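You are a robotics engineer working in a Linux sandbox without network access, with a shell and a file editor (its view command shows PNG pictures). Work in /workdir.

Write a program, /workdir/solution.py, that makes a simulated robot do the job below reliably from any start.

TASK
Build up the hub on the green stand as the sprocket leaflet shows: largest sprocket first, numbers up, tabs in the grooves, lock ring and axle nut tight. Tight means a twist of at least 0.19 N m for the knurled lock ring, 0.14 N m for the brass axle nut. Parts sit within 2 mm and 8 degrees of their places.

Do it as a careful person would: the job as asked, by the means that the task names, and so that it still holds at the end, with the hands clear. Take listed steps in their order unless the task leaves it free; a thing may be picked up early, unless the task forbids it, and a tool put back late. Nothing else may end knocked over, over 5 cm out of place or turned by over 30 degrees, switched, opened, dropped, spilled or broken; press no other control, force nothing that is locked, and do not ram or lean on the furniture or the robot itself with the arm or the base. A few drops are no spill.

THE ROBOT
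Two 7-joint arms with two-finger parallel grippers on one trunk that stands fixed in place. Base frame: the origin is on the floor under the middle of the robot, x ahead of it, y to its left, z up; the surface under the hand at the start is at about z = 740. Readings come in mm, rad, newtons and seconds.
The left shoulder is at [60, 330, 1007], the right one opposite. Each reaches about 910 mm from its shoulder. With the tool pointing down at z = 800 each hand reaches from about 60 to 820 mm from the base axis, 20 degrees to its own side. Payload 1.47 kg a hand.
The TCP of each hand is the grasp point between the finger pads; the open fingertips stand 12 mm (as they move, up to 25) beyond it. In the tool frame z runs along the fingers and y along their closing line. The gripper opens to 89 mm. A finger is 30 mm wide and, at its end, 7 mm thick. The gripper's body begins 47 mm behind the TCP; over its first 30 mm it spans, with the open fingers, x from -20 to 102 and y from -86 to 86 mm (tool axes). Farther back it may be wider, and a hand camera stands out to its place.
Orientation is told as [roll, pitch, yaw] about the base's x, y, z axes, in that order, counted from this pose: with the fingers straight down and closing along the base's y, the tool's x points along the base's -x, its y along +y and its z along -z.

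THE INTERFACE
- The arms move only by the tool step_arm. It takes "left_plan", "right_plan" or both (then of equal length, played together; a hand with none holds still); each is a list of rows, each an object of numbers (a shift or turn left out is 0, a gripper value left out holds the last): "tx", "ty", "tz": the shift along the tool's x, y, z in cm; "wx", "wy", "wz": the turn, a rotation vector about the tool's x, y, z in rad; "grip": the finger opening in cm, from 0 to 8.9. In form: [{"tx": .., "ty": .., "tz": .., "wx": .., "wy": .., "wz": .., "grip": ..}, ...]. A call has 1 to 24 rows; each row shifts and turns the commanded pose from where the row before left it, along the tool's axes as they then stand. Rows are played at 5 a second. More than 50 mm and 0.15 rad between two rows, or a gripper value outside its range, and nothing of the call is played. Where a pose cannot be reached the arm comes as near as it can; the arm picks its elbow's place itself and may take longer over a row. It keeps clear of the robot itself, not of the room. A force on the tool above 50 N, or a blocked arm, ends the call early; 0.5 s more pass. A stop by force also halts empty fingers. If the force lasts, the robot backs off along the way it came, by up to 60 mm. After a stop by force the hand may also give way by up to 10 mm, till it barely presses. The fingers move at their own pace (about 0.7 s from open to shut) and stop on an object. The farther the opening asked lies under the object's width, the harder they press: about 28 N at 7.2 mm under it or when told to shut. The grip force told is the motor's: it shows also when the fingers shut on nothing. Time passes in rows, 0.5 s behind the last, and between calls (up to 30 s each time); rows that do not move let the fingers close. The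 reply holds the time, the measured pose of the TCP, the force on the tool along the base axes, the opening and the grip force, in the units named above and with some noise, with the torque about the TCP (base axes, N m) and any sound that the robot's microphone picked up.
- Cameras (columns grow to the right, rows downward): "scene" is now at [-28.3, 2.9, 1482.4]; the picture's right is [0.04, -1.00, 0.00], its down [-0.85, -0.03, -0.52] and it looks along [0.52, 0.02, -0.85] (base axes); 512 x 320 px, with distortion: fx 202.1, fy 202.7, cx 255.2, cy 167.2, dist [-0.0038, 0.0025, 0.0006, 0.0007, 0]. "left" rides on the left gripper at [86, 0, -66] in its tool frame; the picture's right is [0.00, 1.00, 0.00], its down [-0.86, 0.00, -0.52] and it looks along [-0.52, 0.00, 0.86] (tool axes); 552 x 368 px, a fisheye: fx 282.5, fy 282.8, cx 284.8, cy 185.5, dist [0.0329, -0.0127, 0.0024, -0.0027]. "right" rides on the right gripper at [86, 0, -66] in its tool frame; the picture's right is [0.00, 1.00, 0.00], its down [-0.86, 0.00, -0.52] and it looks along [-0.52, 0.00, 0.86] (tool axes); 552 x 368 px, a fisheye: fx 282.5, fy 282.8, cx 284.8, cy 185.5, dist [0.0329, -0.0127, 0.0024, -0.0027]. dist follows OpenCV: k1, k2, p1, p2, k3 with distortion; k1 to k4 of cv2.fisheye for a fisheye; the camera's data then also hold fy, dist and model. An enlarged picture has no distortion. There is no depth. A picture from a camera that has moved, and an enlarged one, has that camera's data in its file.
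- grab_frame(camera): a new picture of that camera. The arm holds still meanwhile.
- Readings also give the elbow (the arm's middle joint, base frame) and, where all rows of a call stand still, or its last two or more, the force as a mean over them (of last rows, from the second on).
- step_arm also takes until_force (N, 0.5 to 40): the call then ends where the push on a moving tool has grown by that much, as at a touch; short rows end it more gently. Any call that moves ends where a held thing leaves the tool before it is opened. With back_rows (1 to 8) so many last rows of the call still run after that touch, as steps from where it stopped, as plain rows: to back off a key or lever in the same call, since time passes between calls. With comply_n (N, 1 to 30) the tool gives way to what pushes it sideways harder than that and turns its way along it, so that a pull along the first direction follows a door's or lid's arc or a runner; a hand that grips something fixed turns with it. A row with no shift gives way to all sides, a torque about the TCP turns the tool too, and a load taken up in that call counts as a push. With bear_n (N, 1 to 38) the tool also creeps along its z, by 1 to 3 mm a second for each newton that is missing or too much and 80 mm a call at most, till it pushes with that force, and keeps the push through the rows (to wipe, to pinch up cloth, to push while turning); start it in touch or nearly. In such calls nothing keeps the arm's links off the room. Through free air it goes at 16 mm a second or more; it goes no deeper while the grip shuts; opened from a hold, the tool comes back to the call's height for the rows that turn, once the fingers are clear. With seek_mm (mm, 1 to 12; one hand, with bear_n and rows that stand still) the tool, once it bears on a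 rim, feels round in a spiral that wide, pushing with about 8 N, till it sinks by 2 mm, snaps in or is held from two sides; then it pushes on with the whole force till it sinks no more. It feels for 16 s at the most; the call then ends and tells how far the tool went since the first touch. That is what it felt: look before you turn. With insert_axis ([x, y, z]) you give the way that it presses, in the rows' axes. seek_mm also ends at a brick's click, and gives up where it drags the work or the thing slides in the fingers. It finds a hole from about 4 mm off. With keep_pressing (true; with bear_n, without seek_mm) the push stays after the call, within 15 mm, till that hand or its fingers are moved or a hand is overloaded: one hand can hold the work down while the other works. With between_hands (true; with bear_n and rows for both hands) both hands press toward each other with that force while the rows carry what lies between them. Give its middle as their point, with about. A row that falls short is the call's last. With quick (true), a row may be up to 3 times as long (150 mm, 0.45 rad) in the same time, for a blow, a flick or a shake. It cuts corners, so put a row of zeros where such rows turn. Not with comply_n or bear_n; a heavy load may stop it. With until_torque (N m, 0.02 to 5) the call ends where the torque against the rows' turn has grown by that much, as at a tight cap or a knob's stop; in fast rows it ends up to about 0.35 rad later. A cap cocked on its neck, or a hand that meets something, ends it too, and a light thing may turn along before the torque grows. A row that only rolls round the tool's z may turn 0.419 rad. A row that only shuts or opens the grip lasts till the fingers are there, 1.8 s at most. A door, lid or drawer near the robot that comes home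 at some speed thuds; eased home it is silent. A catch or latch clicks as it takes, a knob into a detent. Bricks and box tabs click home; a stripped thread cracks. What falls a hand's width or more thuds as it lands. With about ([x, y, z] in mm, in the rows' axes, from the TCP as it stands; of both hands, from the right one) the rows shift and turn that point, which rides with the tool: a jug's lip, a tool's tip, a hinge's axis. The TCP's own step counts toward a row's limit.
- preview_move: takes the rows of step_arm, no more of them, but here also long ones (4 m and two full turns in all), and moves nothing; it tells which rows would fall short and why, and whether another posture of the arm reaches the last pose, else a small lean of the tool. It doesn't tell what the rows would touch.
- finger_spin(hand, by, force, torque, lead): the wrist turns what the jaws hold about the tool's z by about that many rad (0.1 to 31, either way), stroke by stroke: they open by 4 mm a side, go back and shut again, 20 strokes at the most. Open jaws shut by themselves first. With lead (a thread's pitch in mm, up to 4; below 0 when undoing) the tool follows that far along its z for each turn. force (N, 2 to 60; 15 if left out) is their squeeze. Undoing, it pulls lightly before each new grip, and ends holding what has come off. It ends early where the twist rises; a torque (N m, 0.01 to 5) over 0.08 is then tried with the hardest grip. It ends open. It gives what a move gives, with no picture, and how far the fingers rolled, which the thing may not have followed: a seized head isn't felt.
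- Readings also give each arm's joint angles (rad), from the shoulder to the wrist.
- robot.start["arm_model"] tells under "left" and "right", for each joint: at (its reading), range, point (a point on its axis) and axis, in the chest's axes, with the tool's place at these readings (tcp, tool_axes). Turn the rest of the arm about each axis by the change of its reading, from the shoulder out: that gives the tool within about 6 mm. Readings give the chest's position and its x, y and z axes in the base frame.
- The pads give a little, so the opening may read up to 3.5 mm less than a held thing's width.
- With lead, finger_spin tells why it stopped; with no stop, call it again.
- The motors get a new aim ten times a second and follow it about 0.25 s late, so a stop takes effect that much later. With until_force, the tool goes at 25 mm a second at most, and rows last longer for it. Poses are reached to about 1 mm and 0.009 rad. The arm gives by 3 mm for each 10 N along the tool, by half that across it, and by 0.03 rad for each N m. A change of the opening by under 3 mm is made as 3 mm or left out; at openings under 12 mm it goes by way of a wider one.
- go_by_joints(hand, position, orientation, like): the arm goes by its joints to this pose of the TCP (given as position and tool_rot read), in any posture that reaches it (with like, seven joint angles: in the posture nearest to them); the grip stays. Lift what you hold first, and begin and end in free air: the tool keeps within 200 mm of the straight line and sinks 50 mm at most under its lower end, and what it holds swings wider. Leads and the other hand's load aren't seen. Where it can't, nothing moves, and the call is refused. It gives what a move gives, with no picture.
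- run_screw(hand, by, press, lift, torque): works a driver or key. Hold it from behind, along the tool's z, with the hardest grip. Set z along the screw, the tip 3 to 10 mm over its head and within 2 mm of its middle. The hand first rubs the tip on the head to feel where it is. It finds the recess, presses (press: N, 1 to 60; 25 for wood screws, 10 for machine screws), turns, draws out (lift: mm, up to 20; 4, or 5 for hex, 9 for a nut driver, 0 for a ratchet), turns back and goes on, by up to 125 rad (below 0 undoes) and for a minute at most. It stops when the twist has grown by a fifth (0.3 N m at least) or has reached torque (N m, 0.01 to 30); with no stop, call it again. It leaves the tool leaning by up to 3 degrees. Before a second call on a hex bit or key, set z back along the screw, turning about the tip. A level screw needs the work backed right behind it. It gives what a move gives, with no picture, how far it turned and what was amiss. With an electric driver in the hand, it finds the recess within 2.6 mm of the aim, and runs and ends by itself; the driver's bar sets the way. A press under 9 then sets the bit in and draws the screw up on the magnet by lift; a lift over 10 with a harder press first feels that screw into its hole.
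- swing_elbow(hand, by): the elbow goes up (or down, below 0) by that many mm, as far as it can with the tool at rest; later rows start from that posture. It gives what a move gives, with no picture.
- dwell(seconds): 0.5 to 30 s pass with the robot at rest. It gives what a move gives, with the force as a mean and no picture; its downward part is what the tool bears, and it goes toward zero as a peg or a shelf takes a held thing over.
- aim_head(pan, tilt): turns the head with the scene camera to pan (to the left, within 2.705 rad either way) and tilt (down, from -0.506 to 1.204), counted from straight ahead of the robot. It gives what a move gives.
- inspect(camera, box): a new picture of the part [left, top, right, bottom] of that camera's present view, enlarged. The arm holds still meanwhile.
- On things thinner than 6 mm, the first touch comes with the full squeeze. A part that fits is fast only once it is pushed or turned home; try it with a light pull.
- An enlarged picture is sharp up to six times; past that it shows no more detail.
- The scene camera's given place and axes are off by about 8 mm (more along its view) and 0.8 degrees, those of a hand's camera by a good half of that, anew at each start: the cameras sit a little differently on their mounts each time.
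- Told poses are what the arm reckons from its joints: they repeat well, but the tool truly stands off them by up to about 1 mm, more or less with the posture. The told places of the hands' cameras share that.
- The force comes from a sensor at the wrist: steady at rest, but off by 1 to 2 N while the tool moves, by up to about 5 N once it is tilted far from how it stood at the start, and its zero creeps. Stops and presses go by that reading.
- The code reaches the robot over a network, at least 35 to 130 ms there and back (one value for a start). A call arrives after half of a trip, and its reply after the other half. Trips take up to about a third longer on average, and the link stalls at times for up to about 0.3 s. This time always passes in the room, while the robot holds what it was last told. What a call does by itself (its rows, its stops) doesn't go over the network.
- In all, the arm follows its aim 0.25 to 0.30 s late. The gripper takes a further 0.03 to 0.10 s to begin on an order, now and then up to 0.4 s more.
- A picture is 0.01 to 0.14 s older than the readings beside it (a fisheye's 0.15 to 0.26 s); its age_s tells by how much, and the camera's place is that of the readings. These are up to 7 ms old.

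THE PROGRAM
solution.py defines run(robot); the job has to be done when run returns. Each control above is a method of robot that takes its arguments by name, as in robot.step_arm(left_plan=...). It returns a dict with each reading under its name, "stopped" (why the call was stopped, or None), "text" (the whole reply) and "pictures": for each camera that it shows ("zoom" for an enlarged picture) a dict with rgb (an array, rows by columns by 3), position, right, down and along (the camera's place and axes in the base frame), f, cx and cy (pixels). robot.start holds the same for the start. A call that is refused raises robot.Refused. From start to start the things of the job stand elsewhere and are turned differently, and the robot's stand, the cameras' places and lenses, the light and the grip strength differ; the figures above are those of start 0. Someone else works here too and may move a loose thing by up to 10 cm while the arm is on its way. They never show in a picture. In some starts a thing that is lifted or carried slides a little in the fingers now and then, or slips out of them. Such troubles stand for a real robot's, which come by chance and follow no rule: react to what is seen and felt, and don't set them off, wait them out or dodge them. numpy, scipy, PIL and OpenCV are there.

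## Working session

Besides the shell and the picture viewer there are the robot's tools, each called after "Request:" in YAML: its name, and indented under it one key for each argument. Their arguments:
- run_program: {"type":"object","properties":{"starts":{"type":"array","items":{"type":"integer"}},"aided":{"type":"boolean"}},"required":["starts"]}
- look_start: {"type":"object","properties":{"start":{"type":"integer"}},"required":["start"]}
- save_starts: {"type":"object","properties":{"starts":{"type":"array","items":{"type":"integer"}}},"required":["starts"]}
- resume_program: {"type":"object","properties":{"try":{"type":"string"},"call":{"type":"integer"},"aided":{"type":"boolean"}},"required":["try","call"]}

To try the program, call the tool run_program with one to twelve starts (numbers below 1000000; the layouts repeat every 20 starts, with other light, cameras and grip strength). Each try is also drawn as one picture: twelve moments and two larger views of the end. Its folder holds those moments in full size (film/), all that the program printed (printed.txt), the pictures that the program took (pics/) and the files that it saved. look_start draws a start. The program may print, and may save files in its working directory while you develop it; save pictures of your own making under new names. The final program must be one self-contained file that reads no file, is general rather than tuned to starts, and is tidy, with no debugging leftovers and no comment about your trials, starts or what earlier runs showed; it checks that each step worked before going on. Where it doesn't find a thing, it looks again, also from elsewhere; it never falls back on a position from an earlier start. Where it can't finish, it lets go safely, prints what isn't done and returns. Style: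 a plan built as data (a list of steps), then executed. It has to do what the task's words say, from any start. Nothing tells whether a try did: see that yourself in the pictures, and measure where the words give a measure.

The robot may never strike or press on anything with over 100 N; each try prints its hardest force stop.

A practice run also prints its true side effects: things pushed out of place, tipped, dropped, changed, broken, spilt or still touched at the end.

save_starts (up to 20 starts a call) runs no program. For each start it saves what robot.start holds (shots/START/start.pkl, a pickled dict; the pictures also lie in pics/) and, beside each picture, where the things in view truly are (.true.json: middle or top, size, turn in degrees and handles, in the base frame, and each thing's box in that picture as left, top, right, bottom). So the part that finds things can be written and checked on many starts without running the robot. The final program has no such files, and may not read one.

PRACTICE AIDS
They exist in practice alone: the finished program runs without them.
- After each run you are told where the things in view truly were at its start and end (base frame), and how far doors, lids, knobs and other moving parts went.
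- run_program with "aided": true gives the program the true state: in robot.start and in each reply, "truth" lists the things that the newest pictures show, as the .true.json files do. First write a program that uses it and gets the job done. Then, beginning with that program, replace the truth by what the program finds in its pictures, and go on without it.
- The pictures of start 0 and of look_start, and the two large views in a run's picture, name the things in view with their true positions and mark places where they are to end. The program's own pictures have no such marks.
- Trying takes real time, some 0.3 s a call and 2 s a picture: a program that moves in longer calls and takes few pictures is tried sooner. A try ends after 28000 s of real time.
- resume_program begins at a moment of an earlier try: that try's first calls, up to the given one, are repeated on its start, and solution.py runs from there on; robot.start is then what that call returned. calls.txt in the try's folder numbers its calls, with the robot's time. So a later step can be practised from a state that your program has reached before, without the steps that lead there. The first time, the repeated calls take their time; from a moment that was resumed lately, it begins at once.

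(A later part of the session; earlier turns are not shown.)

```bash
cd /workdir && cat src/c_*.py src/d_*.py
```

```text
# ---------------------------------------------------------------- seeing

class View:
    """An undistorted picture with the pose of its camera. `hidden` marks pixels to ignore."""

    def __init__(self, picture, camera):
        self.rgb = np.asarray(picture["rgb"])
        self.f, self.centre = picture["f"], np.array([picture["cx"], picture["cy"]])
        self.camera = camera
        self.tone = np.sqrt(self.rgb.astype(np.float32) / 255 + 0.02)
        self.smooth = cv2.GaussianBlur(self.tone, (0, 0), 1.0)
        self.hidden = np.zeros(self.rgb.shape[:2], np.uint8)

    def pixels(self, points):
        q = self.camera.inv(points)
        return self.centre + self.f * q[..., :2] / np.maximum(q[..., 2:], 1.0)

    def hide(self, corners):
        hull = cv2.convexHull(np.round(self.pixels(corners)).astype(np.int32))
        cv2.fillConvexPoly(self.hidden, hull, 1)

    def shows(self, uv, margin=3):
        height, width = self.hidden.shape
        u, v = np.round(uv).astype(int)[..., 0], np.round(uv).astype(int)[..., 1]
        inside = (u >= margin) & (u < width - margin) & (v >= margin) & (v < height - margin)
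        return inside & (self.hidden[np.clip(v, 0, height - 1), np.clip(u, 0, width - 1)] == 0)

    def edges_near(self, uv, normal, reach):
        """For each pixel: the distance along its normal to the likeliest edge, how clear that
        edge is (0 to 1), and whether the picture grows lighter (+1) or darker (-1) there."""
        steps = np.arange(-reach - 1, reach + 1.01, 0.5)
        along = normal[:, ::-1] * [1, -1]
        line = uv[:, None] + steps[None, :, None] * normal[:, None]
        profile = sum(sample(self.smooth, line + k * along[:, None]) for k in (-1.5, 0, 1.5)) / 3
        slope = profile[:, 2:] - profile[:, :-2]
        rise = slope.sum(2)
        strength = np.linalg.norm(slope, axis=2)
        left, mid, right = strength[:, :-2], strength[:, 1:-1], strength[:, 2:]
        steps, clear = steps[2:-2], mid / (mid + 0.02)
        merit = clear * ((mid >= left) & (mid > right)) * np.exp(-0.5 * (steps / reach) ** 2)
        pick = np.arange(len(uv)), merit.argmax(1)
        bend = np.minimum((left + right - 2 * mid)[pick], -1e-6)
        offset = steps[pick[1]] + np.clip(0.25 * (left - right)[pick] / bend, -0.3, 0.3)
        return offset, clear[pick] * (merit[pick] > 0), np.sign(rise[:, 1:-1][pick])


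def sample(image, uv):
    uv = uv.astype(np.float32)
    return cv2.remap(image, uv[..., 0], uv[..., 1], cv2.INTER_LINEAR, borderMode=cv2.BORDER_REPLICATE)


class Map:
    """Views laid onto the xy plane of a pose, as a field of edge directions."""

    def __init__(self, views, plane, half, cell):
        self.plane, self.cell = plane, cell
        self.eye = plane.inv(views[0].camera.p)
        self.half = np.ceil(np.broadcast_to(half, 2) / cell).astype(int)
        x, y = np.meshgrid(*(np.arange(-n, n + 1) * cell for n in self.half))
        points = plane(np.stack([x, y, 0 * x], -1))
        self.rgb = np.zeros(x.shape + (3,), np.float32)
        self.field = np.zeros(x.shape + (2,), np.float32)
        for view in views:
            uv = view.pixels(points)
            seen = view.shows(uv)
            blur = 0.5 * cell * view.f / np.linalg.norm(view.camera.p - plane.p)
            tone = sample(cv2.GaussianBlur(view.tone, (0, 0), max(blur, 0.5)), uv)
            gx, gy = (cv2.Sobel(tone, cv2.CV_32F, i, 1 - i) / 8 for i in (1, 0))
            field = np.stack([(gx * gx - gy * gy).sum(2), 2 * (gx * gy).sum(2)], -1)
            field /= (gx * gx + gy * gy).sum(2, keepdims=True) + 0.018 ** 2
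            self.field[seen], self.rgb[seen] = field[seen], sample(view.rgb, uv)[seen]

    def match(self, shape):
        """How well the shape's edges lie on the map's, for each place of its origin. The shape
        is drawn as the camera would see it in the middle."""
        (points, tangents), eye = shape(self.eye), self.eye
        ends = [eye[:2] + (q - eye)[:, :2] * (eye[2] / (eye[2] - q[:, 2:])) for q in (points, points + 0.1 * tangents)]
        angle = 2 * np.arctan2(*(ends[1] - ends[0]).T[::-1])
        cells = np.round(ends[0] / self.cell).astype(int)
        size = np.abs(cells).max(initial=1)
        stamp = np.zeros((2 * size + 1, 2 * size + 1, 2), np.float32)
        np.add.at(stamp, tuple((cells + size).T[::-1]), -np.stack([np.cos(angle), np.sin(angle)], 1) / max(len(cells), 1))
        return sum(cv2.filter2D(self.field[..., k], -1, stamp[..., k], borderType=cv2.BORDER_CONSTANT) for k in (0, 1))

    def pose(self, column, row):
        return self.plane * Pose([*(np.array([column, row]) - self.half) * self.cell, 0])


def search(view, shape, guess, spread, variants=(Pose(),)):
    """The best place for the shape in the plane of `guess`, within `spread` mm, and the best of its variants."""
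    radius = np.linalg.norm(shape(guess.inv(view.camera.p))[0], axis=1).max(initial=1)
    chart = Map([view], guess, radius + spread, float(np.clip((radius + spread) / 110, 0.3, 0.7)))
    n = int(spread / chart.cell)
    low, best = chart.half[0] - n, (-1.0, guess)
    for variant in variants:
        scores = chart.match(posed(shape, variant))[low:low + 2 * n + 1, low:low + 2 * n + 1]
        _, score, _, (column, row) = cv2.minMaxLoc(scores)
        if score > best[0]:
            best = score, chart.pose(column + low, row + low) * variant
    return best[1]


def best_of(fits):
    return max(fits, key=lambda fit: fit[1])


def refine(pairs, pose, slack, reaches=(7, 5, 3, 2, 2)):
    """Fits the pose of a thing to (view, shape) pairs. `slack` is how far it may go along and
    about its own axes (mm, rad). Returns the pose and the share of its edges that are seen."""
    moved, glare, support = np.zeros(6), 0.0, 0.0
    stiffness = np.diag(np.append(1 / np.maximum(slack, 1e-6) ** 2, 4.0))
    for reach in reaches:
        rows, offsets, clears = [], [], []
        for view, shape in pairs:
            points, tangents = shape(pose.inv(view.camera.p))
            shown = view.shows(view.pixels(pose(points)), reach + 3)
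            points, tangents = points[shown], tangents[shown]
            if len(points) < 12:
                return pose, 0.0
            uv = view.pixels(pose(points))
            normal = (view.pixels(pose(points + 0.01 * tangents)) - uv)[:, ::-1] * [1, -1]
            normal /= np.linalg.norm(normal, axis=1, keepdims=True) + 1e-12
            offset, clear, rise = view.edges_near(uv, normal, reach)
            pull = np.stack([((view.pixels(pose(points + 0.01 * axis)) - uv) * normal).sum(1) * 100
                             for axis in np.eye(3)], 1)
            rows.append(np.column_stack([pull, np.cross(points, pull), rise]))
            offsets.append(offset), clears.append(clear)
        rows, offset, clear = np.vstack(rows), np.concatenate(offsets), np.concatenate(clears)
        step = np.append(np.zeros(6), glare)
        for width in reach * np.array([0.6, 0.4, 0.3, 0.25]):
            weight = clear ** 2 / (1 + ((offset - rows @ step) / width) ** 2) ** 2
            step = np.linalg.solve(rows.T * weight @ rows + stiffness,
                                   rows.T * weight @ offset - stiffness @ np.append(moved, 0))
        pose, moved, glare = pose * Pose(step[:3], turn(*step[3:6])), moved + step[:6], step[6]
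        support = float(np.mean(np.exp(-0.5 * (offset - rows @ step) ** 2) * (clear > 0.3)))
    return pose, support


def hand_view(picture, tool, mount, opening):
    """A hand camera's view, with the fingers masked."""
    view = View(picture, tool * mount)
    tip, y = fingertip(opening), opening / 2
    for side in (-1, 1):
        for xs, ys, zs in (((-15.5, 15.5), (y - 0.3, y + 7.3), (tip - 40, tip)),
                           ((-12, 13), (y + 1, y + 16), (tip - 42, tip - 10)),
                           ((-12, 14), (y - 3, y + 26), (-47, tip - 36))):
            view.hide(tool([(a, side * b, c) for a in xs for b in ys for c in zs]))
    return view


def fit_mount(picture, opening):
    """Where a hand's camera truly sits, from a picture of its own fingers, and how well that fits."""
    view, shape = View(picture, CAMERA_MOUNT), finger_shape(opening)
    facing = Pose([0, 0, fingertip(opening)], turn(y=0.75 * math.pi))
    best, jitter = (Pose(), 0.0), np.random.default_rng(0)
    for depth in range(-15, 16, 3):
        seen = search(view, posed(shape, facing.inv), facing * Pose([0, 0, depth]), 18)
        for k in range(5):
            nudge = Pose(jitter.normal(0, 0.3, 3), turn(*jitter.normal(0, 0.01, 3)))
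            start = (seen if k < 3 else best[0] * facing) * nudge * facing.inv
            fit = refine([(view, shape)], start, [10, 10, 10, 0.02, 0.02, 0.02], (6, 4, 3, 2, 2, 1.5))
            best = best_of([best, fit])
    return best[0].inv * CAMERA_MOUNT, best[1]


# ---------------------------------------------------------------- the robot

class Trouble(Exception):
    """A step did not go as it should."""


class OutOfReach(Trouble):
    """An arm does not get to a pose."""


class Missing(Trouble):
    """A search has been in vain."""


class Link:
    """Calls the robot's controls and keeps the newest value of each reading."""

    def __init__(self, robot):
        self.robot, self.reply = robot, robot.start

    def __call__(self, control, **arguments):
        try:
            reply = getattr(self.robot, control)(**arguments)
        except self.robot.Refused as refusal:
            raise Trouble(f"{control} was refused: {refusal}")
        self.reply = {**self.reply, **reply}
        return reply


class Head:
    def __init__(self, link):
        self.link, self.whole = link, link.robot.start["pictures"]["scene"]

    @staticmethod
    def camera(picture):
        return Pose(picture["position"], np.column_stack([picture[k] for k in ("right", "down", "along")]))

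    def aim(self, pan, tilt):
        self.link("aim_head", pan=pan, tilt=tilt)
        self.whole = self.link("grab_frame", camera="scene")["pictures"]["scene"]

    def look(self, points=None):
        """An enlarged view of the points, or of all that the camera sees. None if they lie outside it."""
        size = np.array(self.whole["rgb"].shape[1::-1])
        low, high = np.zeros(2), size
        if points is not None:
            uv = View(self.whole, self.camera(self.whole)).pixels(points)
            low, high = np.clip(uv.min(0), 0, size), np.clip(uv.max(0), 0, size)
        if min(high - low) < 12:
            return None
        picture = self.link("inspect", camera="scene", box=[int(v) for v in (*low, *high)])["pictures"]["zoom"]
        return View(picture, self.camera(picture))


class Arm:
    def __init__(self, link, name):
        self.link, self.name, self.side = link, name, 1 if name == "left" else -1
        self.lens, self.model = link.robot.start["pictures"][name], link.robot.start["arm_model"][name]
        self.mount, self.aim, self.rests = CAMERA_MOUNT, self.pose, 1
        self.missed = []        # goals that it has lately failed to reach

    def reading(self, name):
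        return np.array(self.link.reply[f"{self.name}_{name}"], float)

    @property
    def pose(self):
        return Pose(self.reading("position"), Rotation.from_euler("xyz", self.reading("tool_rot")).as_matrix() @ TOOL_DOWN)

    @property
    def opening(self):
        return float(self.reading("grip_width"))

    def heading(self, tool):
        """The tool's yaw, counted so that the wrist never turns through its end stop."""
        middle = 2.4 * self.side
        return middle + wrap(math.atan2(-tool.R[0, 1], tool.R[1, 1]) - middle)

    def rows_through(self, goals, step, swing=0.14, sink=25.0):
        """Rows along the straight ways from goal to goal, and the pose that they command. They are
        rounded as the robot rounds them, and each makes up for the rounding of the one before."""
        aim, rows = self.aim, []
        for goal in goals:
            start = aim
            spin = self.heading(goal) - self.heading(start)
            lean = rotvec((turn(z=spin) @ start.R).T @ goal.R)
            count = math.ceil(max(np.linalg.norm(goal.p - start.p) / step, (start.p[2] - goal.p[2]) / sink,
                                  (abs(spin) + np.linalg.norm(lean)) / swing, 0.5))
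            for share in np.arange(1, count + 1) / count:
                row = aim.inv * Pose(start.p + share * (goal.p - start.p), turn(z=share * spin) @ start.R @ turn(*share * lean))
                shift, twist = np.round(row.p, 1), np.round(rotvec(row.R), 3)
                rows.append(dict(zip(("tx", "ty", "tz", "wx", "wy", "wz"), map(float, [*shift / 10, *twist]))))
                aim = aim * Pose(shift, turn(*twist))
        return rows, aim

    def play(self, rows, **stops):
        """Plays the rows and returns why they were stopped, or None."""
        for first in range(0, len(rows), 24):
            stopped = self.link("step_arm", **{f"{self.name}_plan": rows[first:first + 24]}, **stops)["stopped"]
            if stopped:
                return stopped
        return None

    def move(self, *goals, step=45.0, opening=None):
        """Goes through free air, from goal to goal, and comes to rest. The poses reached scatter
        about the commanded ones, so their running mean keeps `aim` true."""
        rows, self.aim = self.rows_through(goals, step)
        if opening is not None:
            rows[0]["grip"] = round(opening / 10, 2)
        stopped = self.play(rows + [{}, {}])
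        miss = self.aim.inv * self.pose
        if stopped or np.linalg.norm(miss.p) > 5 or angle_between(self.aim, self.pose) > 0.04:
            self.aim, self.rests = self.pose, 1
            if stopped and "left the tool" in stopped:
                raise Trouble(f"the part slipped out of the {self.name} hand")
            self.missed.append(goals[-1])
            raise OutOfReach(f"the {self.name} arm did not get there: {stopped or 'it fell short'}")
        self.rests = min(self.rests + 1, 4)
        self.aim = self.aim * Pose(miss.p / self.rests, turn(*rotvec(miss.R) / self.rests))

    def feel(self, goal, force, step=2.0):
        """Goes towards the goal and tells whether a touch stopped it."""
        start = self.aim
        rows, self.aim = self.rows_through([goal], step)
        if not self.play(rows, until_force=force):
            return False
        way = self.aim.p - start.p
        self.aim, self.rests = Pose(start.p + way * ((self.pose.p - start.p) @ way) / (way @ way), self.aim.R), 1
        return True

    def grip(self, opening):
        self.play([{"grip": round(opening / 10, 2)}, {}, {}])
        return self.opening

    def spin(self, turns, **limit):
        """Turns what the fingers hold along a thread of 1 mm pitch, or back. Returns the turns that
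        were made and why they ended early, or None."""
        start, made, stopped = self.pose.p[2], 0.0, None
        for _ in range(6):
            left = (abs(turns) - made) * 2 * math.pi
            if stopped or left < 0.5:
                break
            if made:
                self.move(self.aim.at_height(start - math.copysign(made, turns)))
            reply = self.link("finger_spin", hand=self.name, by=math.copysign(min(left, 31), turns),
                              lead=math.copysign(1, turns), **limit)
            made, stopped = made + abs(reply["fingers rolled"]) / (2 * math.pi), reply["stopped"]
            note("spun", made, self.pose.p[2] - start, self.opening, stopped)
            self.unwind()
        return made, stopped

    def unwind(self):
        """Rolls the wrist back to the middle of its range."""
        roll = self.side * self.reading("joint angles")[6]
        count = math.ceil(abs(roll) / 0.4 + 1e-9)
        self.play([{"wz": round(roll / count, 3)}] * count + [{}, {}])
        self.aim = self.pose

    def posture_for(self, goal):
        """Joint angles for the goal with the elbow up, and how far they leave the tool from it."""
        bearing = self.side * -math.atan2(goal.p[1] - self.model["point"][0][1], goal.p[0] - self.model["point"][0][0])
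        angles = np.array([bearing + 0.3, 0, -0.3, 1.9, 0, 1.2, wrap(bearing + self.side * self.heading(goal) - math.pi)])
        chest = Pose(self.link.reply["chest position"], np.transpose(self.link.reply["chest axes"]))
        for _ in range(30):
            frame, joints = chest, []
            for angle, at, point, axis in zip(angles, self.model["at"], self.model["point"], self.model["axis"]):
                joints.append((frame(point), frame.R @ axis))
                frame = frame * Pose(point, turn(*np.multiply(axis, angle - at))) * Pose(np.negative(point))
            tool = frame * Pose(self.model["tcp"], np.transpose(self.model["tool_axes"]))
            slopes = np.array([[*np.cross(axis, tool.p - point), *300 * axis] for point, axis in joints]).T
            slopes[:, 2] = 0
            miss = np.append(goal.p - tool.p, 300 * rotvec(goal.R @ tool.R.T))
            change = slopes.T @ np.linalg.solve(slopes @ slopes.T + 100 * np.eye(6), miss)
            angles += change * min(1.0, 0.3 / (np.abs(change).max() + 1e-9))
        return angles, np.linalg.norm(miss)

    def reaches(self, goal):
        """Whether the arm gets to the goal in its working posture, away from the wrist's end stops."""
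        if any(math.dist(goal.p, missed.p) < 100 and angle_between(goal, missed) < 0.3 for missed in self.missed):
            return False
        angles, miss = self.posture_for(goal)
        low, high = np.transpose(self.model["range"])
        return miss < 1 and 0.6 < angles[3] < high[3] - 0.015 and all(((low + 0.25 < angles) & (angles < high - 0.25))[4:])

    def follows(self, *goals):
        """Whether the robot's own preview finds the way through the goals in reach."""
        reply = self.link("preview_move", **{f"{self.name}_plan": self.rows_through(goals, 200, 0.8, 200)[0]})
        return "fall short" not in reply["text"]

    @property
    def parking(self):
        return Pose([280, 480 * self.side, 1020], tool_axes(self.side * 1.571))

    def unfold(self):
        """Goes to the parking place by the joints, into the posture that it works in."""
        self.link("go_by_joints", hand=self.name, position=self.parking.p.tolist(),
                  orientation=[0.0, 0.0, self.side * 1.571], like=self.posture_for(self.parking)[0].tolist())
        self.aim = self.parking

    def picture(self, point, radius):
        """An enlarged picture of what lies within `radius` of the point."""
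        x, y, z = (self.pose * self.mount).inv(point)
        height, width = self.lens["rgb"].shape[:2]
        scale = self.lens["f"] * math.atan2(math.hypot(x, y), z) / (math.hypot(x, y) + 1e-9)
        half = float(np.clip(self.lens["f"] * radius / math.hypot(x, y, z), 46, height / 2))
        u = np.clip(self.lens["cx"] + scale * x, half, width - half)
        v = np.clip(self.lens["cy"] + scale * y, half, height - half)
        box = [int(round(edge)) for edge in (u - half, v - half, u + half, v + half)]
        return self.link("inspect", camera=self.name, box=box)["pictures"]["zoom"]

    def look(self, point, radius):
        picture = self.picture(point, radius)
        return hand_view(picture, self.pose, self.mount, self.opening)

    def calibrate(self):
        """Finds the camera's true place on the hand from pictures of the fingers."""
        fits = []
        for opening in (30, 60, 89):
            self.grip(opening)
            picture = self.picture(self.pose([0, 0, fingertip(opening) - 8]), 24 + 0.55 * opening)
            fits.append(fit_mount(picture, self.opening))
        good = [mount for mount, support in fits if support > 0.75]
        if not good:
            raise Trouble(f"the {self.name} camera does not show its fingers clearly")
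        self.mount = mean_pose(good)
```

```bash
cd /workdir && cat src/e_*.py src/f_*.py
```

```text
# ---------------------------------------------------------------- the parts and how to hold them

TABLE, BOARD, STAND_TOP = -134.3, -125.3, -111.0        # heights in the hub's frame
BOARD_LOW, BOARD_HIGH, STAND_HALF = np.array([-172, -381]), np.array([159, 381]), 57


@dataclass(frozen=True)
class Grasp:
    tool: Pose              # in the part's frame
    width: float
    slanted: bool = False   # the hand comes in along its fingers, not from straight above
    handicap: float = 0.0

    @property
    def opening(self):
        return min(89.0, self.width + 6)


def upright_grasp(yaw, width, depth, offset=0.0):
    """Fingers straight down, their tips `depth` under the part's top."""
    axes = tool_axes(yaw)
    return Grasp(Pose(-axes @ [offset, 0, fingertip(width) - depth], axes), width, handicap=0.3 * abs(offset))


def corner_grasp(yaw, pitch, width, depth, inset=0.0, **more):
    """Fingers leaning, their lowest corners `depth` under the part's top."""
    axes = tool_axes(yaw, pitch)
    corner = turn(z=yaw) @ [inset, 0, -depth]
    return Grasp(Pose(corner - axes @ [-15, 0, fingertip(width)], axes), width, **more)


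def rim_grasps(radius, directions, depth):
    """Grasps across a rim, in the directions in which it is narrowest and lies flat on the pads. With
    nothing under the part the fingers are upright; on a surface only their corners get low enough."""
    half = math.pi / directions
    yaws, width = spins(directions, math.pi / 2 + half), 2 * radius * math.cos(half)
    return dict(grasps=[upright_grasp(yaw, width, depth) for yaw in yaws],
                low_grasps=[corner_grasp(yaw, 0.22, width, 4) for yaw in yaws])


def window_grasps(width, first):
    """Grasps by the middle, through two windows, for what is wider than the jaws."""
    return dict(grasps=[corner_grasp(yaw, math.pi / 4, width, 7) for yaw in spins(6, first)],
                low_grasps=[corner_grasp(yaw, 0.38, width, 4, 1) for yaw in spins(6, first)])


def tumbled_grasps(pose):
    """Grasps from straight above for the sleeve where it leans or lies on its side."""
    middle, fall = pose([0, 0, -6]), math.atan2(pose.R[1, 2], pose.R[0, 2])
    tools = [Pose(middle - axes @ [offset, 0, fingertip(18) - 5], axes)
             for axes in (tool_axes(fall), tool_axes(fall + math.pi)) for offset in (0, -10, 10)]
    return [Grasp(pose.inv * tool, 18, handicap=0.3 * abs((tool.inv(middle))[0])) for tool in tools]


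@dataclass(frozen=True, eq=False)
class Kind:
    name: str
    shape: Callable
    radius: float
    bore: float
    height: float
    perch: float                # its top over the board while it sits on its peg
    grasps: list
    low_grasps: list = None     # for when it is off its peg, if those differ
    corners: int = 0            # how often its outline repeats; 0 if it is round
    keyed: bool = False         # it has tabs, and a number by one of them
    face: tuple = (0, 0)        # the radii between which its colour is judged, or its number is printed
    tint: Callable = None       # of (redder, yellower) than its surroundings: 0 to 1
    tilts: tuple = (0.15, 0.3, 0.5, 0.7)    # how far it may lean where it has been dropped

    @property
    def tops(self):
        """The heights of its top on its peg, on the board and on the table, in the hub's frame."""
        return BOARD + self.perch, BOARD + self.height, TABLE + self.height


def ramp(value, none, full):
    return np.clip((value - none) / (full - none), 0, 1)


def sprocket(teeth):
    radius, root = pitch_radius(teeth) + 2.25, pitch_radius(teeth) - 4.05
    grasps = window_grasps(47.0, 0) if teeth > 21 else rim_grasps(radius, 12 if teeth >= 19 else 18, 5.5 if teeth > 12 else 4.2)
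    middle, half = root - 2.35 if teeth >= 19 else (15.6 + root) / 2, min(2.2, (root - 15.6) / 4)
    return Kind(f"{teeth}-tooth sprocket", sprocket_shape(teeth), radius, 15.6, 2, 14, **grasps,
                corners=teeth, keyed=True, face=(middle - half, middle + half))


GUARD = Kind("spoke guard", guard_shape(), 61.5, 17.5, 2, 14, **window_grasps(55.6, math.pi / 6), corners=6)
SPROCKETS = [sprocket(teeth) for teeth in (28, 24, 21, 19, 17, 15, 13, 12)]
SPACER = Kind("spacer ring", ring_shape(21.0, 17.5, 2.3), 21, 17.5, 2.85, 12.9, **rim_grasps(21, 18, 3.7),
              face=(18, 20.5), tint=lambda redder, yellower: ramp(redder, 0.1, 0.3))
LOCK_RING = Kind("lock ring", ring_shape(20.87, 14.72, 8.6), 21, 14.7, 9, 17, rim_grasps(21, 12, 6)["grasps"],
                 face=(15.5, 20), tint=lambda redder, yellower: ramp(yellower, 0, -0.15))
SLEEVE = Kind("sleeve", sleeve_shape(), 9, 5.3, 12, 17,
              [upright_grasp(yaw, 18, 8, offset) for offset in (0, -10, 10) for yaw in spins(24)]
              + [corner_grasp(yaw, pitch, 18, 10, 4, slanted=True, handicap=3.5 + 8 * pitch) for pitch in (0.25, 0.45) for yaw in spins(24)],
              face=(5.8, 8.2), tint=lambda redder, yellower: ramp(yellower, 0.02, -0.12), tilts=(0.3, 0.55, 0.8, math.pi / 2))
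NUT = Kind("axle nut", nut_shape(), 9.7, 5, 9, 17, [upright_grasp(yaw, 16.8, 6) for yaw in spins(6, math.pi / 2)], corners=6,
           face=(5.8, 8.0), tint=lambda redder, yellower: ramp(yellower, 0.02, 0.15))


@dataclass(frozen=True)
class Step:
    kind: Kind
    mouth: float        # the height on the hub at which its bore has to find the shaft
    seat: float         # the height of its underside when it is home
    torque: float = 0   # N m, for the parts that are screwed on

    @property
    def top(self):
        return self.seat + self.kind.height


def build_plan():
    """The leaflet's steps."""
    stack = [GUARD, SPROCKETS[0]]
    for kind in SPROCKETS[1:]:
        stack += [SPACER, kind]
    plan, height = [], SHOULDER
    for kind in stack:
        plan.append(Step(kind, BODY_TOP, height))
        height += kind.height
    return plan + [Step(LOCK_RING, THREAD_TOP, height, torque=0.28),
                   Step(SLEEVE, AXLE_TOP, THREAD_TOP),
                   Step(NUT, AXLE_TOP, THREAD_TOP + SLEEVE.height, torque=0.2)]


# ---------------------------------------------------------------- room for the hand

def block(xs, ys, zs):
    return np.stack(np.meshgrid(*[np.linspace(a, b, 2 + int(abs(b - a) / 9)) for a, b in (xs, ys, zs)]), -1).reshape(-1, 3)


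def hand_points(opening):
    """Points that fill the hand, in the tool frame."""
    y, tip = opening / 2, fingertip(opening)
    knuckle = np.array([0, 55 + 0.37 * opening, -36 - 0.38 * opening])
    link = np.linspace([0, y + 16, tip - 42], knuckle, 7)
    finger = np.vstack([block((-15, 15), (y, y + 7), (tip - 40, tip)), block((-10, 10), (y + 7, y + 14), (tip - 42, tip - 10)),
                        link + [7, 0, 0], link - [7, 0, 0], block((-7, 7), (knuckle[1],) * 2, (knuckle[2] - 20, knuckle[2]))])
    body = [block((-21 - 0.16 * back, 31 + 0.07 * back), (-53, 53), (-47 - back,) * 2) for back in range(0, 161, 16)]
    return np.vstack([finger, finger * [1, -1, 1], *body,
                      block((-59, -34), (-18, 18), (-124, -83)), block((82, 114), (-15, 15), (-102, -66))])


def box_clearance(points, low, high, top):
    """The least distance from the points to a box with these corners that stands on the table."""
    beside = np.maximum(low - points[:, :2], points[:, :2] - high).max(1)
    return np.maximum(beside, points[:, 2] - top).min()


def clearance(points, columns):
    """The least distance from the points to upright columns (x, y, radius, low, high)."""
    x, y, radius, low, high = np.reshape(columns, (-1, 5)).T[:, :, None]
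    beside = np.hypot(points[:, 0] - x, points[:, 1] - y) - radius
    beyond = np.maximum(low - points[:, 2], points[:, 2] - high)
    outside, inside = np.hypot(np.maximum(beside, 0), np.maximum(beyond, 0)), np.minimum(np.maximum(beside, beyond), 0)
    return float((outside + inside).min(initial=np.inf))


# ---------------------------------------------------------------- finding the parts

@dataclass(eq=False)
class Sighting:
    kind: Kind
    pose: Pose
    score: float
    view: View = None   # the hand's close view, if the pose comes from one
    reversed: bool = False

    @property
    def shape(self):
        return posed(self.kind.shape, Pose(R=np.diag([1, -1, 1]))) if self.reversed else self.kind.shape

    def near(self, other, distance):
        return math.dist(self.pose.p[:2], other.pose.p[:2]) < distance


def find_stand(view):
    """The middle of the green stand's top, or None."""
    chart = Map([view], level([500, 0, 762]), (330, 520), 2.0)
    red, green, blue = np.log(cv2.GaussianBlur(chart.rgb, (0, 0), 1.0) + 12).transpose(2, 0, 1)
    mask = ((green - red > 0.15) & (green - blue > 0.08)).astype(np.uint8)
    best, stand = 45.0, None
    for contour in cv2.findContours(cv2.morphologyEx(mask, cv2.MORPH_CLOSE, np.ones((5, 5))), cv2.RETR_EXTERNAL, cv2.CHAIN_APPROX_NONE)[0]:
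        centre, size, _ = cv2.minAreaRect(contour)
        miss = np.abs(np.multiply(size, chart.cell) - 113).sum()
        if miss < best:
            best, stand = miss, chart.pose(*centre).p
    return stand


def find_hub(view, shape, guess, reach, rises):
    """The hub's pose within reach of the guess, and how well it fits."""
    fits = []
    for rise in rises:
        pose = guess + rise * UP
        for spread, count in ((reach, 6), (15, 6), (5, 60)):
            yaws = spins(count, -math.pi / 3, 2 * math.pi / 3)
            pose = search(view, shape, level(pose.p, guess.yaw), spread, yawed(yaws))
        fits.append(refine([(view, shape)], pose, [4, 4, 4 if len(rises) > 1 else 0, 0, 0, 0.05]))
    return best_of(fits)


def ring_mean(chart, image, inner, outer):
    n = int(outer / chart.cell) + 1
    radius = np.hypot(*np.meshgrid(*[np.arange(-n, n + 1) * chart.cell] * 2))
    ring = ((radius >= inner) & (radius <= outer)).astype(np.float32)
    return cv2.filter2D(image, -1, ring / ring.sum())


def tinge(chart, kind):
    """For each place in the map, how well its colour suits the part: from 0.4 to 1."""
    tone = np.log(chart.rgb + 12)
    if not kind.tint:
        return np.ones(tone.shape[:2])
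    colour = ring_mean(chart, tone, *kind.face) - ring_mean(chart, tone, kind.face[1] + 5, kind.face[1] + 10)
    red, green, blue = colour.transpose(2, 0, 1)
    return 0.4 + 0.6 * kind.tint(red - green, red - blue)


def stances(kind, tilt, count):
    """The ways in which the part may lean by this much, each in `count` turns that tell its outline apart."""
    middle = Pose([0, 0, -kind.height / 2])
    falls = spins(1 if tilt == 0 else 16 if tilt < 1 else 36)
    turns = yawed(spins(count * (2 if kind is GUARD else 1), period=2 * math.pi / kind.corners) if kind.corners else [0.0])
    return [middle * Pose(R=turn(tilt * math.cos(fall), tilt * math.sin(fall))) * middle.inv * spin
            for fall in falls for spin in turns]


def evidence(shape, eye):
    """A shape that shows only a few straight edges fits many things, so it counts for less."""
    return min(1.0, len(shape(eye)[0]) / 180) ** 0.5


def spot_parts(chart, kinds, lost=None):
    """Places in the map that may hold the parts; the lost one may also lean. Parts on top of each
    other are allowed for, but a small part counts less inside a clearly seen large one."""
    free, sightings = np.ones(chart.rgb.shape[:2], np.float32), []
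    for kind in sorted(dict.fromkeys(kinds), key=lambda k: (-k.radius, k is LOCK_RING)):
        outline = kind.shape(1e4 * UP)
        shapes = [(stance.yaw, posed(lambda eye: outline, stance)) for stance in stances(kind, 0, 6)]
        if kind is lost:
            shapes += [(stance.yaw, posed(kind.shape, stance)) for tilt in kind.tilts for stance in stances(kind, tilt, 6)]
        scores, yaws = np.zeros_like(free), np.zeros_like(free)
        for yaw, shape in shapes:
            match = chart.match(shape) * evidence(shape, chart.eye)
            yaws[match > scores], scores = yaw, np.maximum(scores, match)
        scores *= (0.6 + 0.4 * free) * tinge(chart, kind)
        for rank in range(kinds.count(kind) + 3):
            _, score, _, (column, row) = cv2.minMaxLoc(scores)
            cv2.circle(scores, (column, row), int(kind.radius / chart.cell), 0, -1)
            if score > 0.22:
                sightings.append(Sighting(kind, level(chart.pose(column, row).p, chart.plane.yaw + yaws[row, column]), score))
            if score > 0.35 and rank < kinds.count(kind):
                cv2.circle(free, (column, row), int(kind.radius / chart.cell), 0, -1)
    return sightings


def along_sight(view, pose, rise):
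    """The pose, moved along the line of sight till it is so much higher."""
    ray = pose.p - view.camera.p
    return pose + ray * rise / ray[2]


def leeway(kind, shift, rise, tilt):
    return [shift, shift, rise, tilt, tilt, 0.05 * bool(kind.corners)]


def fit_part(view, kind, guess, spread, tilt=0.0, shape=None):
    """The pose of a part that lies near the guess and leans by about this much, and how well it fits."""
    shape, ways, fits = shape or kind.shape, stances(kind, tilt, 10), []
    for variants in [[way] for way in ways] if kind is SLEEVE else [ways]:
        pose = search(view, shape, guess, spread, variants)
        if kind.keyed:
            pose = search(view, shape, pose, 1.5, yawed(spins(kind.corners)))
        pose, support = refine([(view, shape)], pose, leeway(kind, 3, 2, 0.15 if tilt else 0.02))
        if tilt and support > 0.4:
            pose, support = refine([(view, shape)], pose, leeway(kind, 3, 2, 0.15))
        fits.append((pose, support * evidence(kind.shape, pose.inv(view.camera.p))))
    pose, support = best_of(fits)
    if kind is SPACER:      # a plain ring also fits the sprockets' bores
        chart = Map([view], pose, 32, 0.5)
        support *= min(1.0, 1.5 * tinge(chart, kind)[tuple(chart.half)])
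    return pose, support


def ink(view, kind, pose):
    """How much dark print there is at the place of a sprocket's number, as a share of the metal's brightness."""
    inner, outer = kind.face
    chart = Map([view], pose * Pose([-(inner + outer) / 2, 0, 0]), 6, 0.15)
    grey = cv2.GaussianBlur(chart.rgb.mean(2), (0, 0), 1.2)
    metal = cv2.morphologyEx(grey, cv2.MORPH_CLOSE, np.ones((15, 15)))
    middle, rows, columns = chart.half[0], *(int(share * (outer - inner) / chart.cell) for share in (0.7, 0.5))
    return ((metal - grey) / (metal + 10))[middle - rows:middle + rows + 1, middle - columns:middle + columns + 1].mean()


def shows_number(view, kind, guess):
    pose, _ = refine([(view, kind.shape)], search(view, kind.shape, guess, 4), leeway(kind, 2, 2, 0.02))
    return max(ink(view, kind, pose * spin) for spin in yawed(spins(3))) > 0.07


def upside_down(sighting):
    """The sighting of a sprocket that shows no number, with its outline fitted as a mirror image."""
    kind, view = sighting.kind, sighting.view
    back = Sighting(kind, sighting.pose, sighting.score, view, reversed=True)
    start = search(view, back.shape, back.pose, 1.5, yawed(spins(2 * kind.corners)))
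    back.pose, _ = refine([(view, back.shape)], start, leeway(kind, 1, 1, 0.02))
    return back
```

```bash
cd /workdir && sed -n 1,400p src/g_*.py
```

```text
# ---------------------------------------------------------------- the job

HOVER, CLOSE = 65.0, 25.0   # how far back from a grasp the hand takes its two looks
ATTEMPTS = 10
GENTLE, CREEP = 1.2, 0.4    # N and mm a row: a touch that does not swing a thin part in the fingers


def likeliest_axis(pecks):
    """Where to try next after pecks (x, y, height) that landed on a shaft's rim. Its axis is near
    where it was seen, not just where they were and, if the rim is bevelled, nearer to the deeper ones."""
    spots = np.mgrid[-2.5:2.55:0.1, -2.5:2.55:0.1].reshape(2, -1).T
    apart = np.linalg.norm(spots[:, None] - pecks[:, :2], axis=2)
    cost = 5 * np.log(1 + (spots ** 2).sum(1) / 1.2) - 2 * np.log(1 - 0.8 * np.exp(-(apart / 0.35) ** 2)).sum(1)
    out, up = (values - values.mean(-1, keepdims=True) for values in (np.minimum(apart, 2), pecks[:, 2]))
    bevel = np.clip(out @ up / ((out ** 2).sum(1) + 0.1), 0, 1)
    cost += ((up - bevel[:, None] * out) ** 2).sum(1) / 0.35 ** 2
    return spots[cost.argmin()]


def natural_heading(tool):
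    """The heading at which a hand that leans like this has the most reach to spare."""
    return math.pi / 2 - 0.3 * tool.R[2, 0]


@dataclass
class Hold:
    arm: Arm
    kind: Kind
    grasp: Grasp
    part: Pose      # in the tool frame
    origin: Pose    # where the part was taken from
    reversed: bool  # its number faces away from the hand
    yaw: float = 0  # the part's turn on the hub


class Job:
    def __init__(self, robot, plan):
        self.link, self.plan, self.done = Link(robot), plan, 0
        self.head = Head(self.link)
        self.arms = [Arm(self.link, "left"), Arm(self.link, "right")]
        self.hub, self.hubs = None, {}      # as last seen, and as each arm reckons it
        self.bench, self.head_error = None, np.zeros(3)
        self.sightings, self.pegs = [], []
        self.places = []                    # of the fitted parts, in the hub's frame
        self.tried = []                     # the tool's poses at the picks of this step
        self.working, self.hold, self.tightened = self.arms[0], None, None

    # ---- getting about

    def safe_height(self, tool):
        """The tool's height at which the hand, and what it holds, pass over the axle."""
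        return self.hub.p[2] + AXLE_TOP + 20 - (hand_points(18) @ tool.R[2]).min()

    def route(self, start, goal):
        """Up, across and down to the goal."""
        if math.dist(goal.p[:2], start.p[:2]) < 30 and angle_between(start, goal) < 0.3:
            return [goal.at_height(max(goal.p[2], start.p[2])), goal]
        height = max(self.safe_height(start), self.safe_height(goal))
        return [pose.at_height(max(height, pose.p[2])) for pose in (start, goal)] + [goal]

    def travel(self, arm, goal, opening=None):
        """Goes to the goal with the other arm out of the way, from a fresh posture if need be."""
        if self.working is not arm:
            self.park()
        self.working = arm
        if not arm.follows(*self.route(arm.aim, goal)):
            note("UNFOLD", arm.name, goal.p, arm.heading(goal), arm.reading("joint angles"))
            arm.feel(arm.aim.at_height(max(arm.aim.p[2] + 5, self.safe_height(arm.aim) + 70)), 12, step=5)
            arm.unfold()
            if not arm.follows(*self.route(arm.aim, goal)):
                arm.missed.append(goal)
                raise OutOfReach(f"the {arm.name} arm cannot get there")
        arm.move(*self.route(arm.aim, goal), step=30 if self.hold else 45, opening=opening)

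    def park(self):
        self.travel(self.working, self.working.parking)

    # ---- the hub

    def locate_stand(self):
        for aim in (None, (0.0, 1.0), (0.5, 0.95), (-0.5, 0.95), (0.0, 0.7)):
            if aim:
                self.head.aim(*aim)
            stand = find_stand(self.head.look())
            if stand is not None:
                return stand
        raise Trouble("the green stand is not to be seen")

    def measure_hub(self, arm):
        """Measures the hub as this arm reckons places, from another side if need be."""
        shape = hub_shape()
        for heading in (1.57, 2.4, 3.14):
            axes, pose = tool_axes(arm.side * heading), self.hub
            if not self.hubs:
                self.travel(arm, Pose(pose.p + 110 * UP, axes))
                pose, support = find_hub(arm.look(pose([0, 0, -15]), 80), shape, pose, 45, range(-15, 16, 5))
                if support < 0.5:
                    continue
            self.travel(arm, Pose(pose.p + 70 * UP, axes))
            view = arm.look(pose([0, 0, -10]), 45)
            pose, support = refine([(view, shape)], search(view, shape, pose, 4), [3, 3, 3, 0, 0, 0.05])
            if support > 0.5:
                self.hub = self.hubs[arm] = pose
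                return
        raise Trouble("the hub is not seen clearly")

    def prepare(self):
        for arm in self.arms:
            arm.unfold()
        stand = self.locate_stand()
        self.hub = self.bench = level(stand - STAND_TOP * UP)
        tiles = self.head_tiles()
        for arm in self.arms:
            self.travel(arm, Pose(self.hub.p + [-60, arm.side * 60, 130], tool_axes(arm.side * math.pi / 2)))
            arm.calibrate()
            self.measure_hub(arm)
        self.bench, self.head_error = self.hub, (stand - self.hub.p) * [1, 1, 0]
        self.survey(tiles)

    def stack(self, count):
        """The first parts of the plan in their places, as tubes in the hub's frame."""
        return [(0, step.kind.radius, step.seat, step.top) for step in self.plan[:count]]

    def bulk(self, count):
        """The hub with so many parts on, as tubes in its frame."""
        return [(0, 29, STAND_TOP, SHOULDER)] + HUB_COLUMNS + self.stack(count)

    def assembly_shape(self):
        """The hub with the parts that are on it."""
        stack = self.stack(self.done)
        shapes = [unhidden(posed(step.kind.shape, place), HUB_COLUMNS + stack[k + 1:])
                  for k, (step, place) in enumerate(zip(self.plan, self.places))] + [unhidden(hub_shape(), stack)]
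        return lambda eye: joined(*[shape(eye) for shape in shapes])

    # ---- finding parts

    def head_tiles(self):
        corners = [[(x + i * 260, y + j * 350, BOARD) for i in (0, 1) for j in (0, 1)] for x in (-250, -10) for y in (-500, -170, 160)]
        views = [self.head.look(self.bench(tile) + self.head_error) for tile in corners]
        return [view for view in views if view]

    def view_of(self, place, radius):
        """A view from straight above a place on the board, in a list that is empty if no hand gets there."""
        for arm in sorted(self.arms, key=lambda arm: -arm.side * place[1]):
            for heading in (1.57, 2.4, 3.14, 0.8):
                axes = tool_axes(arm.side * heading, 0.25)
                tool = Pose(place - axes @ CAMERA_MOUNT.p, axes).at_height(self.hub.p[2] + 85)
                if arm.reaches(tool):
                    with suppress(OutOfReach):
                        self.travel(arm, tool, opening=89)
                        return [arm.look(np.append(place[:2], self.hub.p[2] + BOARD + 8), radius)]
        return []

    def spot(self, views, middle, height, half, cell, lost=None):
        """Sightings of the parts that are still to be fitted, at this height round the middle."""
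        if not views:
            return []
        for view in views:
            for _, radius, low, high in self.bulk(self.done):
                view.hide(self.hub(np.vstack([arc(radius, z, spacing=4)[0] for z in (low, high)])))
        chart = Map(views, level([*middle[:2], self.hub.p[2] + height]), half, cell)
        sightings = spot_parts(chart, [step.kind for step in self.plan[self.done:]], lost)
        return [sighting for sighting in sightings if self.bench.inv(sighting.pose.p)[0] < BOARD_HIGH[0]]

    def survey(self, tiles=None):
        """Looks for all parts with the head, and with a hand where the hub hides the board from it.
        The clearest sightings come first, and like parts from left to right."""
        if not tiles:
            self.park()
            tiles = self.head_tiles()
        for view in tiles:
            view.camera = view.camera + -self.head_error
        behind = self.hub.p * (1 + 105 / np.linalg.norm(self.hub.p[:2]))
        self.sightings = (self.spot(tiles, self.bench.p, BOARD + 13, (240, 490), 0.7)
                          + self.spot(self.view_of(behind, 110), behind, BOARD + 13, 110, 0.5))
        self.sightings.sort(key=lambda s: (-min(s.score, 0.6), -s.pose.p[1]) if s.kind is SPACER else (-s.score, 0))

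    def look_round(self, kind, places):
        """Looks from above for a lost part round these places, and puts what is new there first."""
        known, seen = [s for s in self.sighted(kind) if s.score > 0.6], []
        for place in places:
            views = self.view_of(place, 140)
            for top in kind.tops:
                seen += [s for s in self.spot(views, place, top, 140 + kind.radius / 2, 0.6, kind) if s.kind is kind]
        for sighting in sorted(seen, key=lambda s: s.score):
            if not any(sighting.near(other, 8) for other in known):
                self.forget(sighting)
                self.sightings.insert(0, sighting)
        note("round", kind.name, *[f'{s.score:.2f}{s.pose.p.round()}' for s in self.sighted(kind)[:5]])

    def sighted(self, kind):
        return [sighting for sighting in self.sightings if sighting.kind is kind]

    def forget(self, sighting):
        self.sightings = [s for s in self.sightings if s.kind is not sighting.kind or not s.near(sighting, 15)]

    def look_closely(self, sighting):
        """A sighting from where the hand would go in, of a part that stands on its peg, lies flat or leans."""
        kind, guess = sighting.kind, level(sighting.pose.p)
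        choice = self.choose_grasp(kind, sighting.pose, self.done)
        if not choice:
            return Sighting(kind, guess, 0.0)
        arm, grasp, _ = choice
        self.travel(arm, self.way_in(sighting.pose * grasp.tool, grasp, HOVER), opening=min(89, grasp.opening + 20))
        view = arm.look(guess.p, kind.radius + 28)
        guesses = [along_sight(view, guess, self.hub.p[2] + top - guess.p[2]) for top in kind.tops]
        fits = [fit_part(view, kind, start, 26) for start in guesses]
        for tilt in kind.tilts:
            if best_of(fits)[1] < (0.7 if tilt < 0.2 or kind is SLEEVE else 0.75):
                fits += [fit_part(view, kind, start, 26, tilt) for start in guesses]
        pose, support = best_of(fits)
        note("look", kind.name, pose.p, pose.yaw, pose.tilt, support)
        return Sighting(kind, pose, support, view)

    def first_look(self, sighting):
        """The close sighting of a part, or None if it is not there. A doubtful one gets another look."""
        found = self.look_closely(sighting)
        if found.score > 0.42 and (found.score < 0.57 or found.pose.tilt > 0.2 or not found.near(sighting, 20)):
            found = self.look_closely(found)
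        return found if found.score > 0.57 else None

    def with_side_told(self, sighting):
        """Looks for a sprocket's number, from straight above if the close view does not show it."""
        kind, pose = sighting.kind, sighting.pose
        if not kind.keyed or shows_number(sighting.view, kind, pose):
            return sighting
        views = self.view_of(pose.p, kind.radius + 15)
        return sighting if any(shows_number(view, kind, pose) for view in views) else upside_down(sighting)

    def find(self, kind):
        """A close sighting of the part. Where it is not as it was seen, the search grows ever wider."""
        last = [sighting.pose.p for sighting in self.sighted(kind)[:1]]
        everywhere = [self.bench([x, y, BOARD]) for y in range(400, -401, -200) for x in (-150, 60)]
        searches = [(lambda: None, 2), (lambda: self.look_round(kind, last), 2),
                    (self.survey, 3), (lambda: self.look_round(kind, everywhere), 8)]
        duds = []
        for look, tries in searches:
            look()
            for sighting in [s for s in self.sighted(kind) if not any(s.near(dud, 8) for dud in duds)][:tries]:
                self.forget(sighting)
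                found = sighting if sighting.view else self.first_look(sighting)
                if found:
                    return self.with_side_told(found)
                duds.append(sighting)
        raise Missing(f"the {kind.name} is nowhere to be seen within reach")

    # ---- choosing a grasp

    def loose_things(self):
        """The parts still on the board and the empty pegs, as columns."""
        pending = [step.kind for step in self.plan[self.done:]]
        parts = [s for kind in dict.fromkeys(pending) for rank, s in enumerate(self.sighted(kind))
                 if s.score > 0.45 or rank < pending.count(kind) - bool(self.hold and self.hold.kind is kind)]
        return self.pegs + [(*s.pose.p[:2], s.kind.radius, 0, s.pose.p[2]) for s in parts]

    def hub_clearance(self, points, built):
        x, y, z = self.hub.p
        return min(clearance(points, [(x, y, radius, z + low, z + high) for _, radius, low, high in self.bulk(built)]),
                   box_clearance(self.hub.inv(points), -STAND_HALF, STAND_HALF, STAND_TOP))

    def clutter_clearance(self, points):
        """How far the points keep from the leaflet and the clutter that slope up behind the board."""
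        ahead, _, up = self.bench.inv(points).T
        return (0.7 * (BOARD_HIGH[0] + up - BOARD - ahead)).min()

    def room(self, points, spare, built):
        """How far the points keep from the hub with so many parts on and from all else but the thing at `spare`."""
        others = [column for column in self.loose_things() if math.dist(column[:2], spare[:2]) > column[2]]
        return min(self.hub_clearance(points, built), clearance(points, others), self.clutter_clearance(points))

    def ground_clearance(self, points):
        """How far the points keep from the board and the table."""
        points = self.bench.inv(points)
        return min(box_clearance(points, BOARD_LOW, BOARD_HIGH, BOARD), points[:, 2].min() - TABLE)

    @staticmethod
    def way_in(tool, grasp, distance):
        return tool + distance * (-tool.R[:, 2] if grasp.slanted else UP)

    def swept(self, tool, grasp):
        """Points that the hand passes on its way to the grasp."""
        way = [self.way_in(tool, grasp, distance) for distance in np.linspace(0, HOVER, 6)]
        hand = hand_points(grasp.opening)
        return np.vstack([pose(hand) for pose in way + [way[-1] + rise * UP for rise in (20, 40, 60)]])

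    def on_peg(self, kind, pose):
        return abs(pose.p[2] - self.hub.p[2] - kind.tops[0]) < 3 and pose.tilt < 0.06

    def grasps_for(self, kind, pose):
        if kind is SLEEVE and pose.tilt > 0.2:
            return tumbled_grasps(pose)
        return kind.low_grasps if kind.low_grasps and (self.tried or not self.on_peg(kind, pose)) else kind.grasps

    def choose_grasp(self, kind, pose, built, stay=1):
        """The arm and grasp that leave the most room and are the most natural, and that room; or None."""
        options = []
        for grasp in self.grasps_for(kind, pose):
            tool = pose * grasp.tool
            swept, sight = self.swept(tool, grasp), np.linspace(tool(CAMERA_MOUNT.p), pose.p + 25 * UP, 15)
            if self.hub_clearance(swept, built) < -3 or self.clutter_clearance(swept) < -8:
                continue
            room = min(self.room(np.vstack([swept, sight]), pose.p, built), 12)
            ground = min(self.ground_clearance(tool(hand_points(grasp.opening))), 2)
            failures = sum(math.dist(tool.p, old.p) < 20 and angle_between(tool, old) < 0.3 for old in self.tried)
            for arm in self.arms:
                cost = 2 * abs(arm.side * arm.heading(tool) - natural_heading(tool)) + 0.03 * max(0.0, -arm.side * pose.p[1])
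                cost += grasp.handicap + 3 * failures + stay * (arm is not self.working)
                options.append((room + 6 * ground - cost, arm, grasp, room))
        for _, arm, grasp, room in sorted(options, key=lambda option: -option[0]):
            way = [self.way_in(pose * grasp.tool, grasp, distance) for distance in (150, 0)]
            if all(map(arm.reaches, way)) and (arm.posture_for(way[1])[0][3] < 3.05 or arm.follows(*way)):
                return arm, grasp, room
        return None

    # ---- picking

    @staticmethod
    def second_look(sighting, near):
        """The part's pose from both looks, which together tell its height."""
        kind, pose, far = sighting.kind, sighting.pose, sighting.view
        pairs, tilt = [(far, sighting.shape), (near, sighting.shape)], 0.1 if pose.tilt > 0.06 else 0.01
        pose, _ = best_of(refine(pairs, along_sight(far, pose, rise), leeway(kind, 3, 2, tilt)) for rise in range(-9, 10, 3))
        pose, support = refine(pairs[1:], pose, leeway(kind, 1, 0.01, 0.002))
        note("again", pose.p, pose.yaw, pose.tilt, _, support)
        if support < 0.35:
            raise Trouble(f"the {kind.name} is no longer where it was")
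        return pose if pose.tilt > 0.06 else level(pose.p, pose.yaw)

    def pick(self, sighting):
        """Picks up a part that has been seen from close by."""
        kind, pose = sighting.kind, sighting.pose
        choice = self.choose_grasp(kind, pose, self.done, stay=10)
        if not choice:
            raise Trouble(f"the {kind.name} is out of reach")
        arm, grasp, _ = choice
        note("grasp", arm.name, arm.heading(pose * grasp.tool), grasp.tool.inv.p, _, 'REVERSED' * sighting.reversed)
        self.tried.append(pose * grasp.tool)
        self.travel(arm, self.way_in(pose * grasp.tool, grasp, HOVER), opening=grasp.opening)
        arm.move(self.way_in(pose * grasp.tool, grasp, CLOSE))
        pose = self.second_look(sighting, arm.look(pose.p, kind.radius + 9))
        arm.move(self.way_in(pose * grasp.tool, grasp, 14))
        self.close_on(arm, kind, grasp, pose)
        self.hold = Hold(arm, kind, grasp, arm.pose.inv * pose, pose, sighting.reversed)
        if self.on_peg(kind, pose):
            self.pegs.append((*pose.p[:2], min(kind.radius, 24), 0, pose.p[2]))
        if self.feel(arm.aim + 10 * UP, 12):
            raise Trouble(f"the {kind.name} does not come free")
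        arm.move(self.way_in(arm.aim, grasp, HOVER - 10))

    @staticmethod
    def close_on(arm, kind, grasp, pose):
        arm.feel(pose * grasp.tool, 3)
        short = (pose.inv * arm.pose).p[2] - grasp.tool.p[2]
        width = arm.grip(grasp.width - 8)
        note("closed", short, width - grasp.width, arm.reading("wrist_force"))
        if not -3.5 < width - grasp.width < 2:
            raise Trouble(f"the fingers did not close on the {kind.name} as they should")

    def gripping(self):
        return abs(self.hold.arm.opening - self.hold.grasp.width) < 4

    def feel(self, goal, force, step=2.0):
        """A guarded move with a part in the fingers."""
        touched = self.hold.arm.feel(goal, force, step)
        if not self.gripping():
            raise Trouble(f"the {self.hold.kind.name} slipped out")
        return touched

    def let_go(self):
        arm, grasp = self.hold.arm, self.hold.grasp
        self.hold = None
        arm.grip(grasp.opening)
        arm.move(arm.aim + 45 * UP, step=20)

    # ---- turning over

    @staticmethod
    def way_out(arm, tool):
        """From the meeting of the hands: straight back, then with the fingers turned down."""
        back = tool + [0, arm.side * 150, 0]
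        axis = np.cross(tool.R[:, 2], -UP)
        return [back, Pose(back.p, turn(*axis / np.linalg.norm(axis) * math.acos(-tool.R[2, 2])) @ tool.R)]

    def meeting(self, taker):
        """The tool's pose that stands the held part on edge between the arms, and the other hand's
        grasp from behind it, with its fingers across those of the first."""
        hold, giver, options = self.hold, self.hold.arm, []
        behind = Pose([0, 0, -hold.kind.height], turn(x=math.pi))
        gaps = [cdist(hand_points(hold.grasp.width), (hold.part * behind * grasp.tool)(hand_points(grasp.opening))).min()
                for grasp in hold.kind.grasps]
        for spin in spins(36):
            part = Pose([500, 0, self.hub.p[2] + 200], turn(x=-giver.side * math.pi / 2) @ turn(z=spin))
            for grasp in [grasp for grasp, gap in zip(hold.kind.grasps, gaps) if gap > 0.8 * max(gaps)]:
                tools = {giver: part * hold.part.inv, taker: part * behind * grasp.tool}
                if all(abs(tool.R[2, 1]) < 0.98 for tool in tools.values()):
                    cost = sum(3 * tool.R[2, 2] - tool.R[2, 0] for tool in tools.values())
                    options.append((cost, tools, grasp, part * behind))
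        for _, tools, grasp, part in sorted(options, key=lambda option: option[0]):
```

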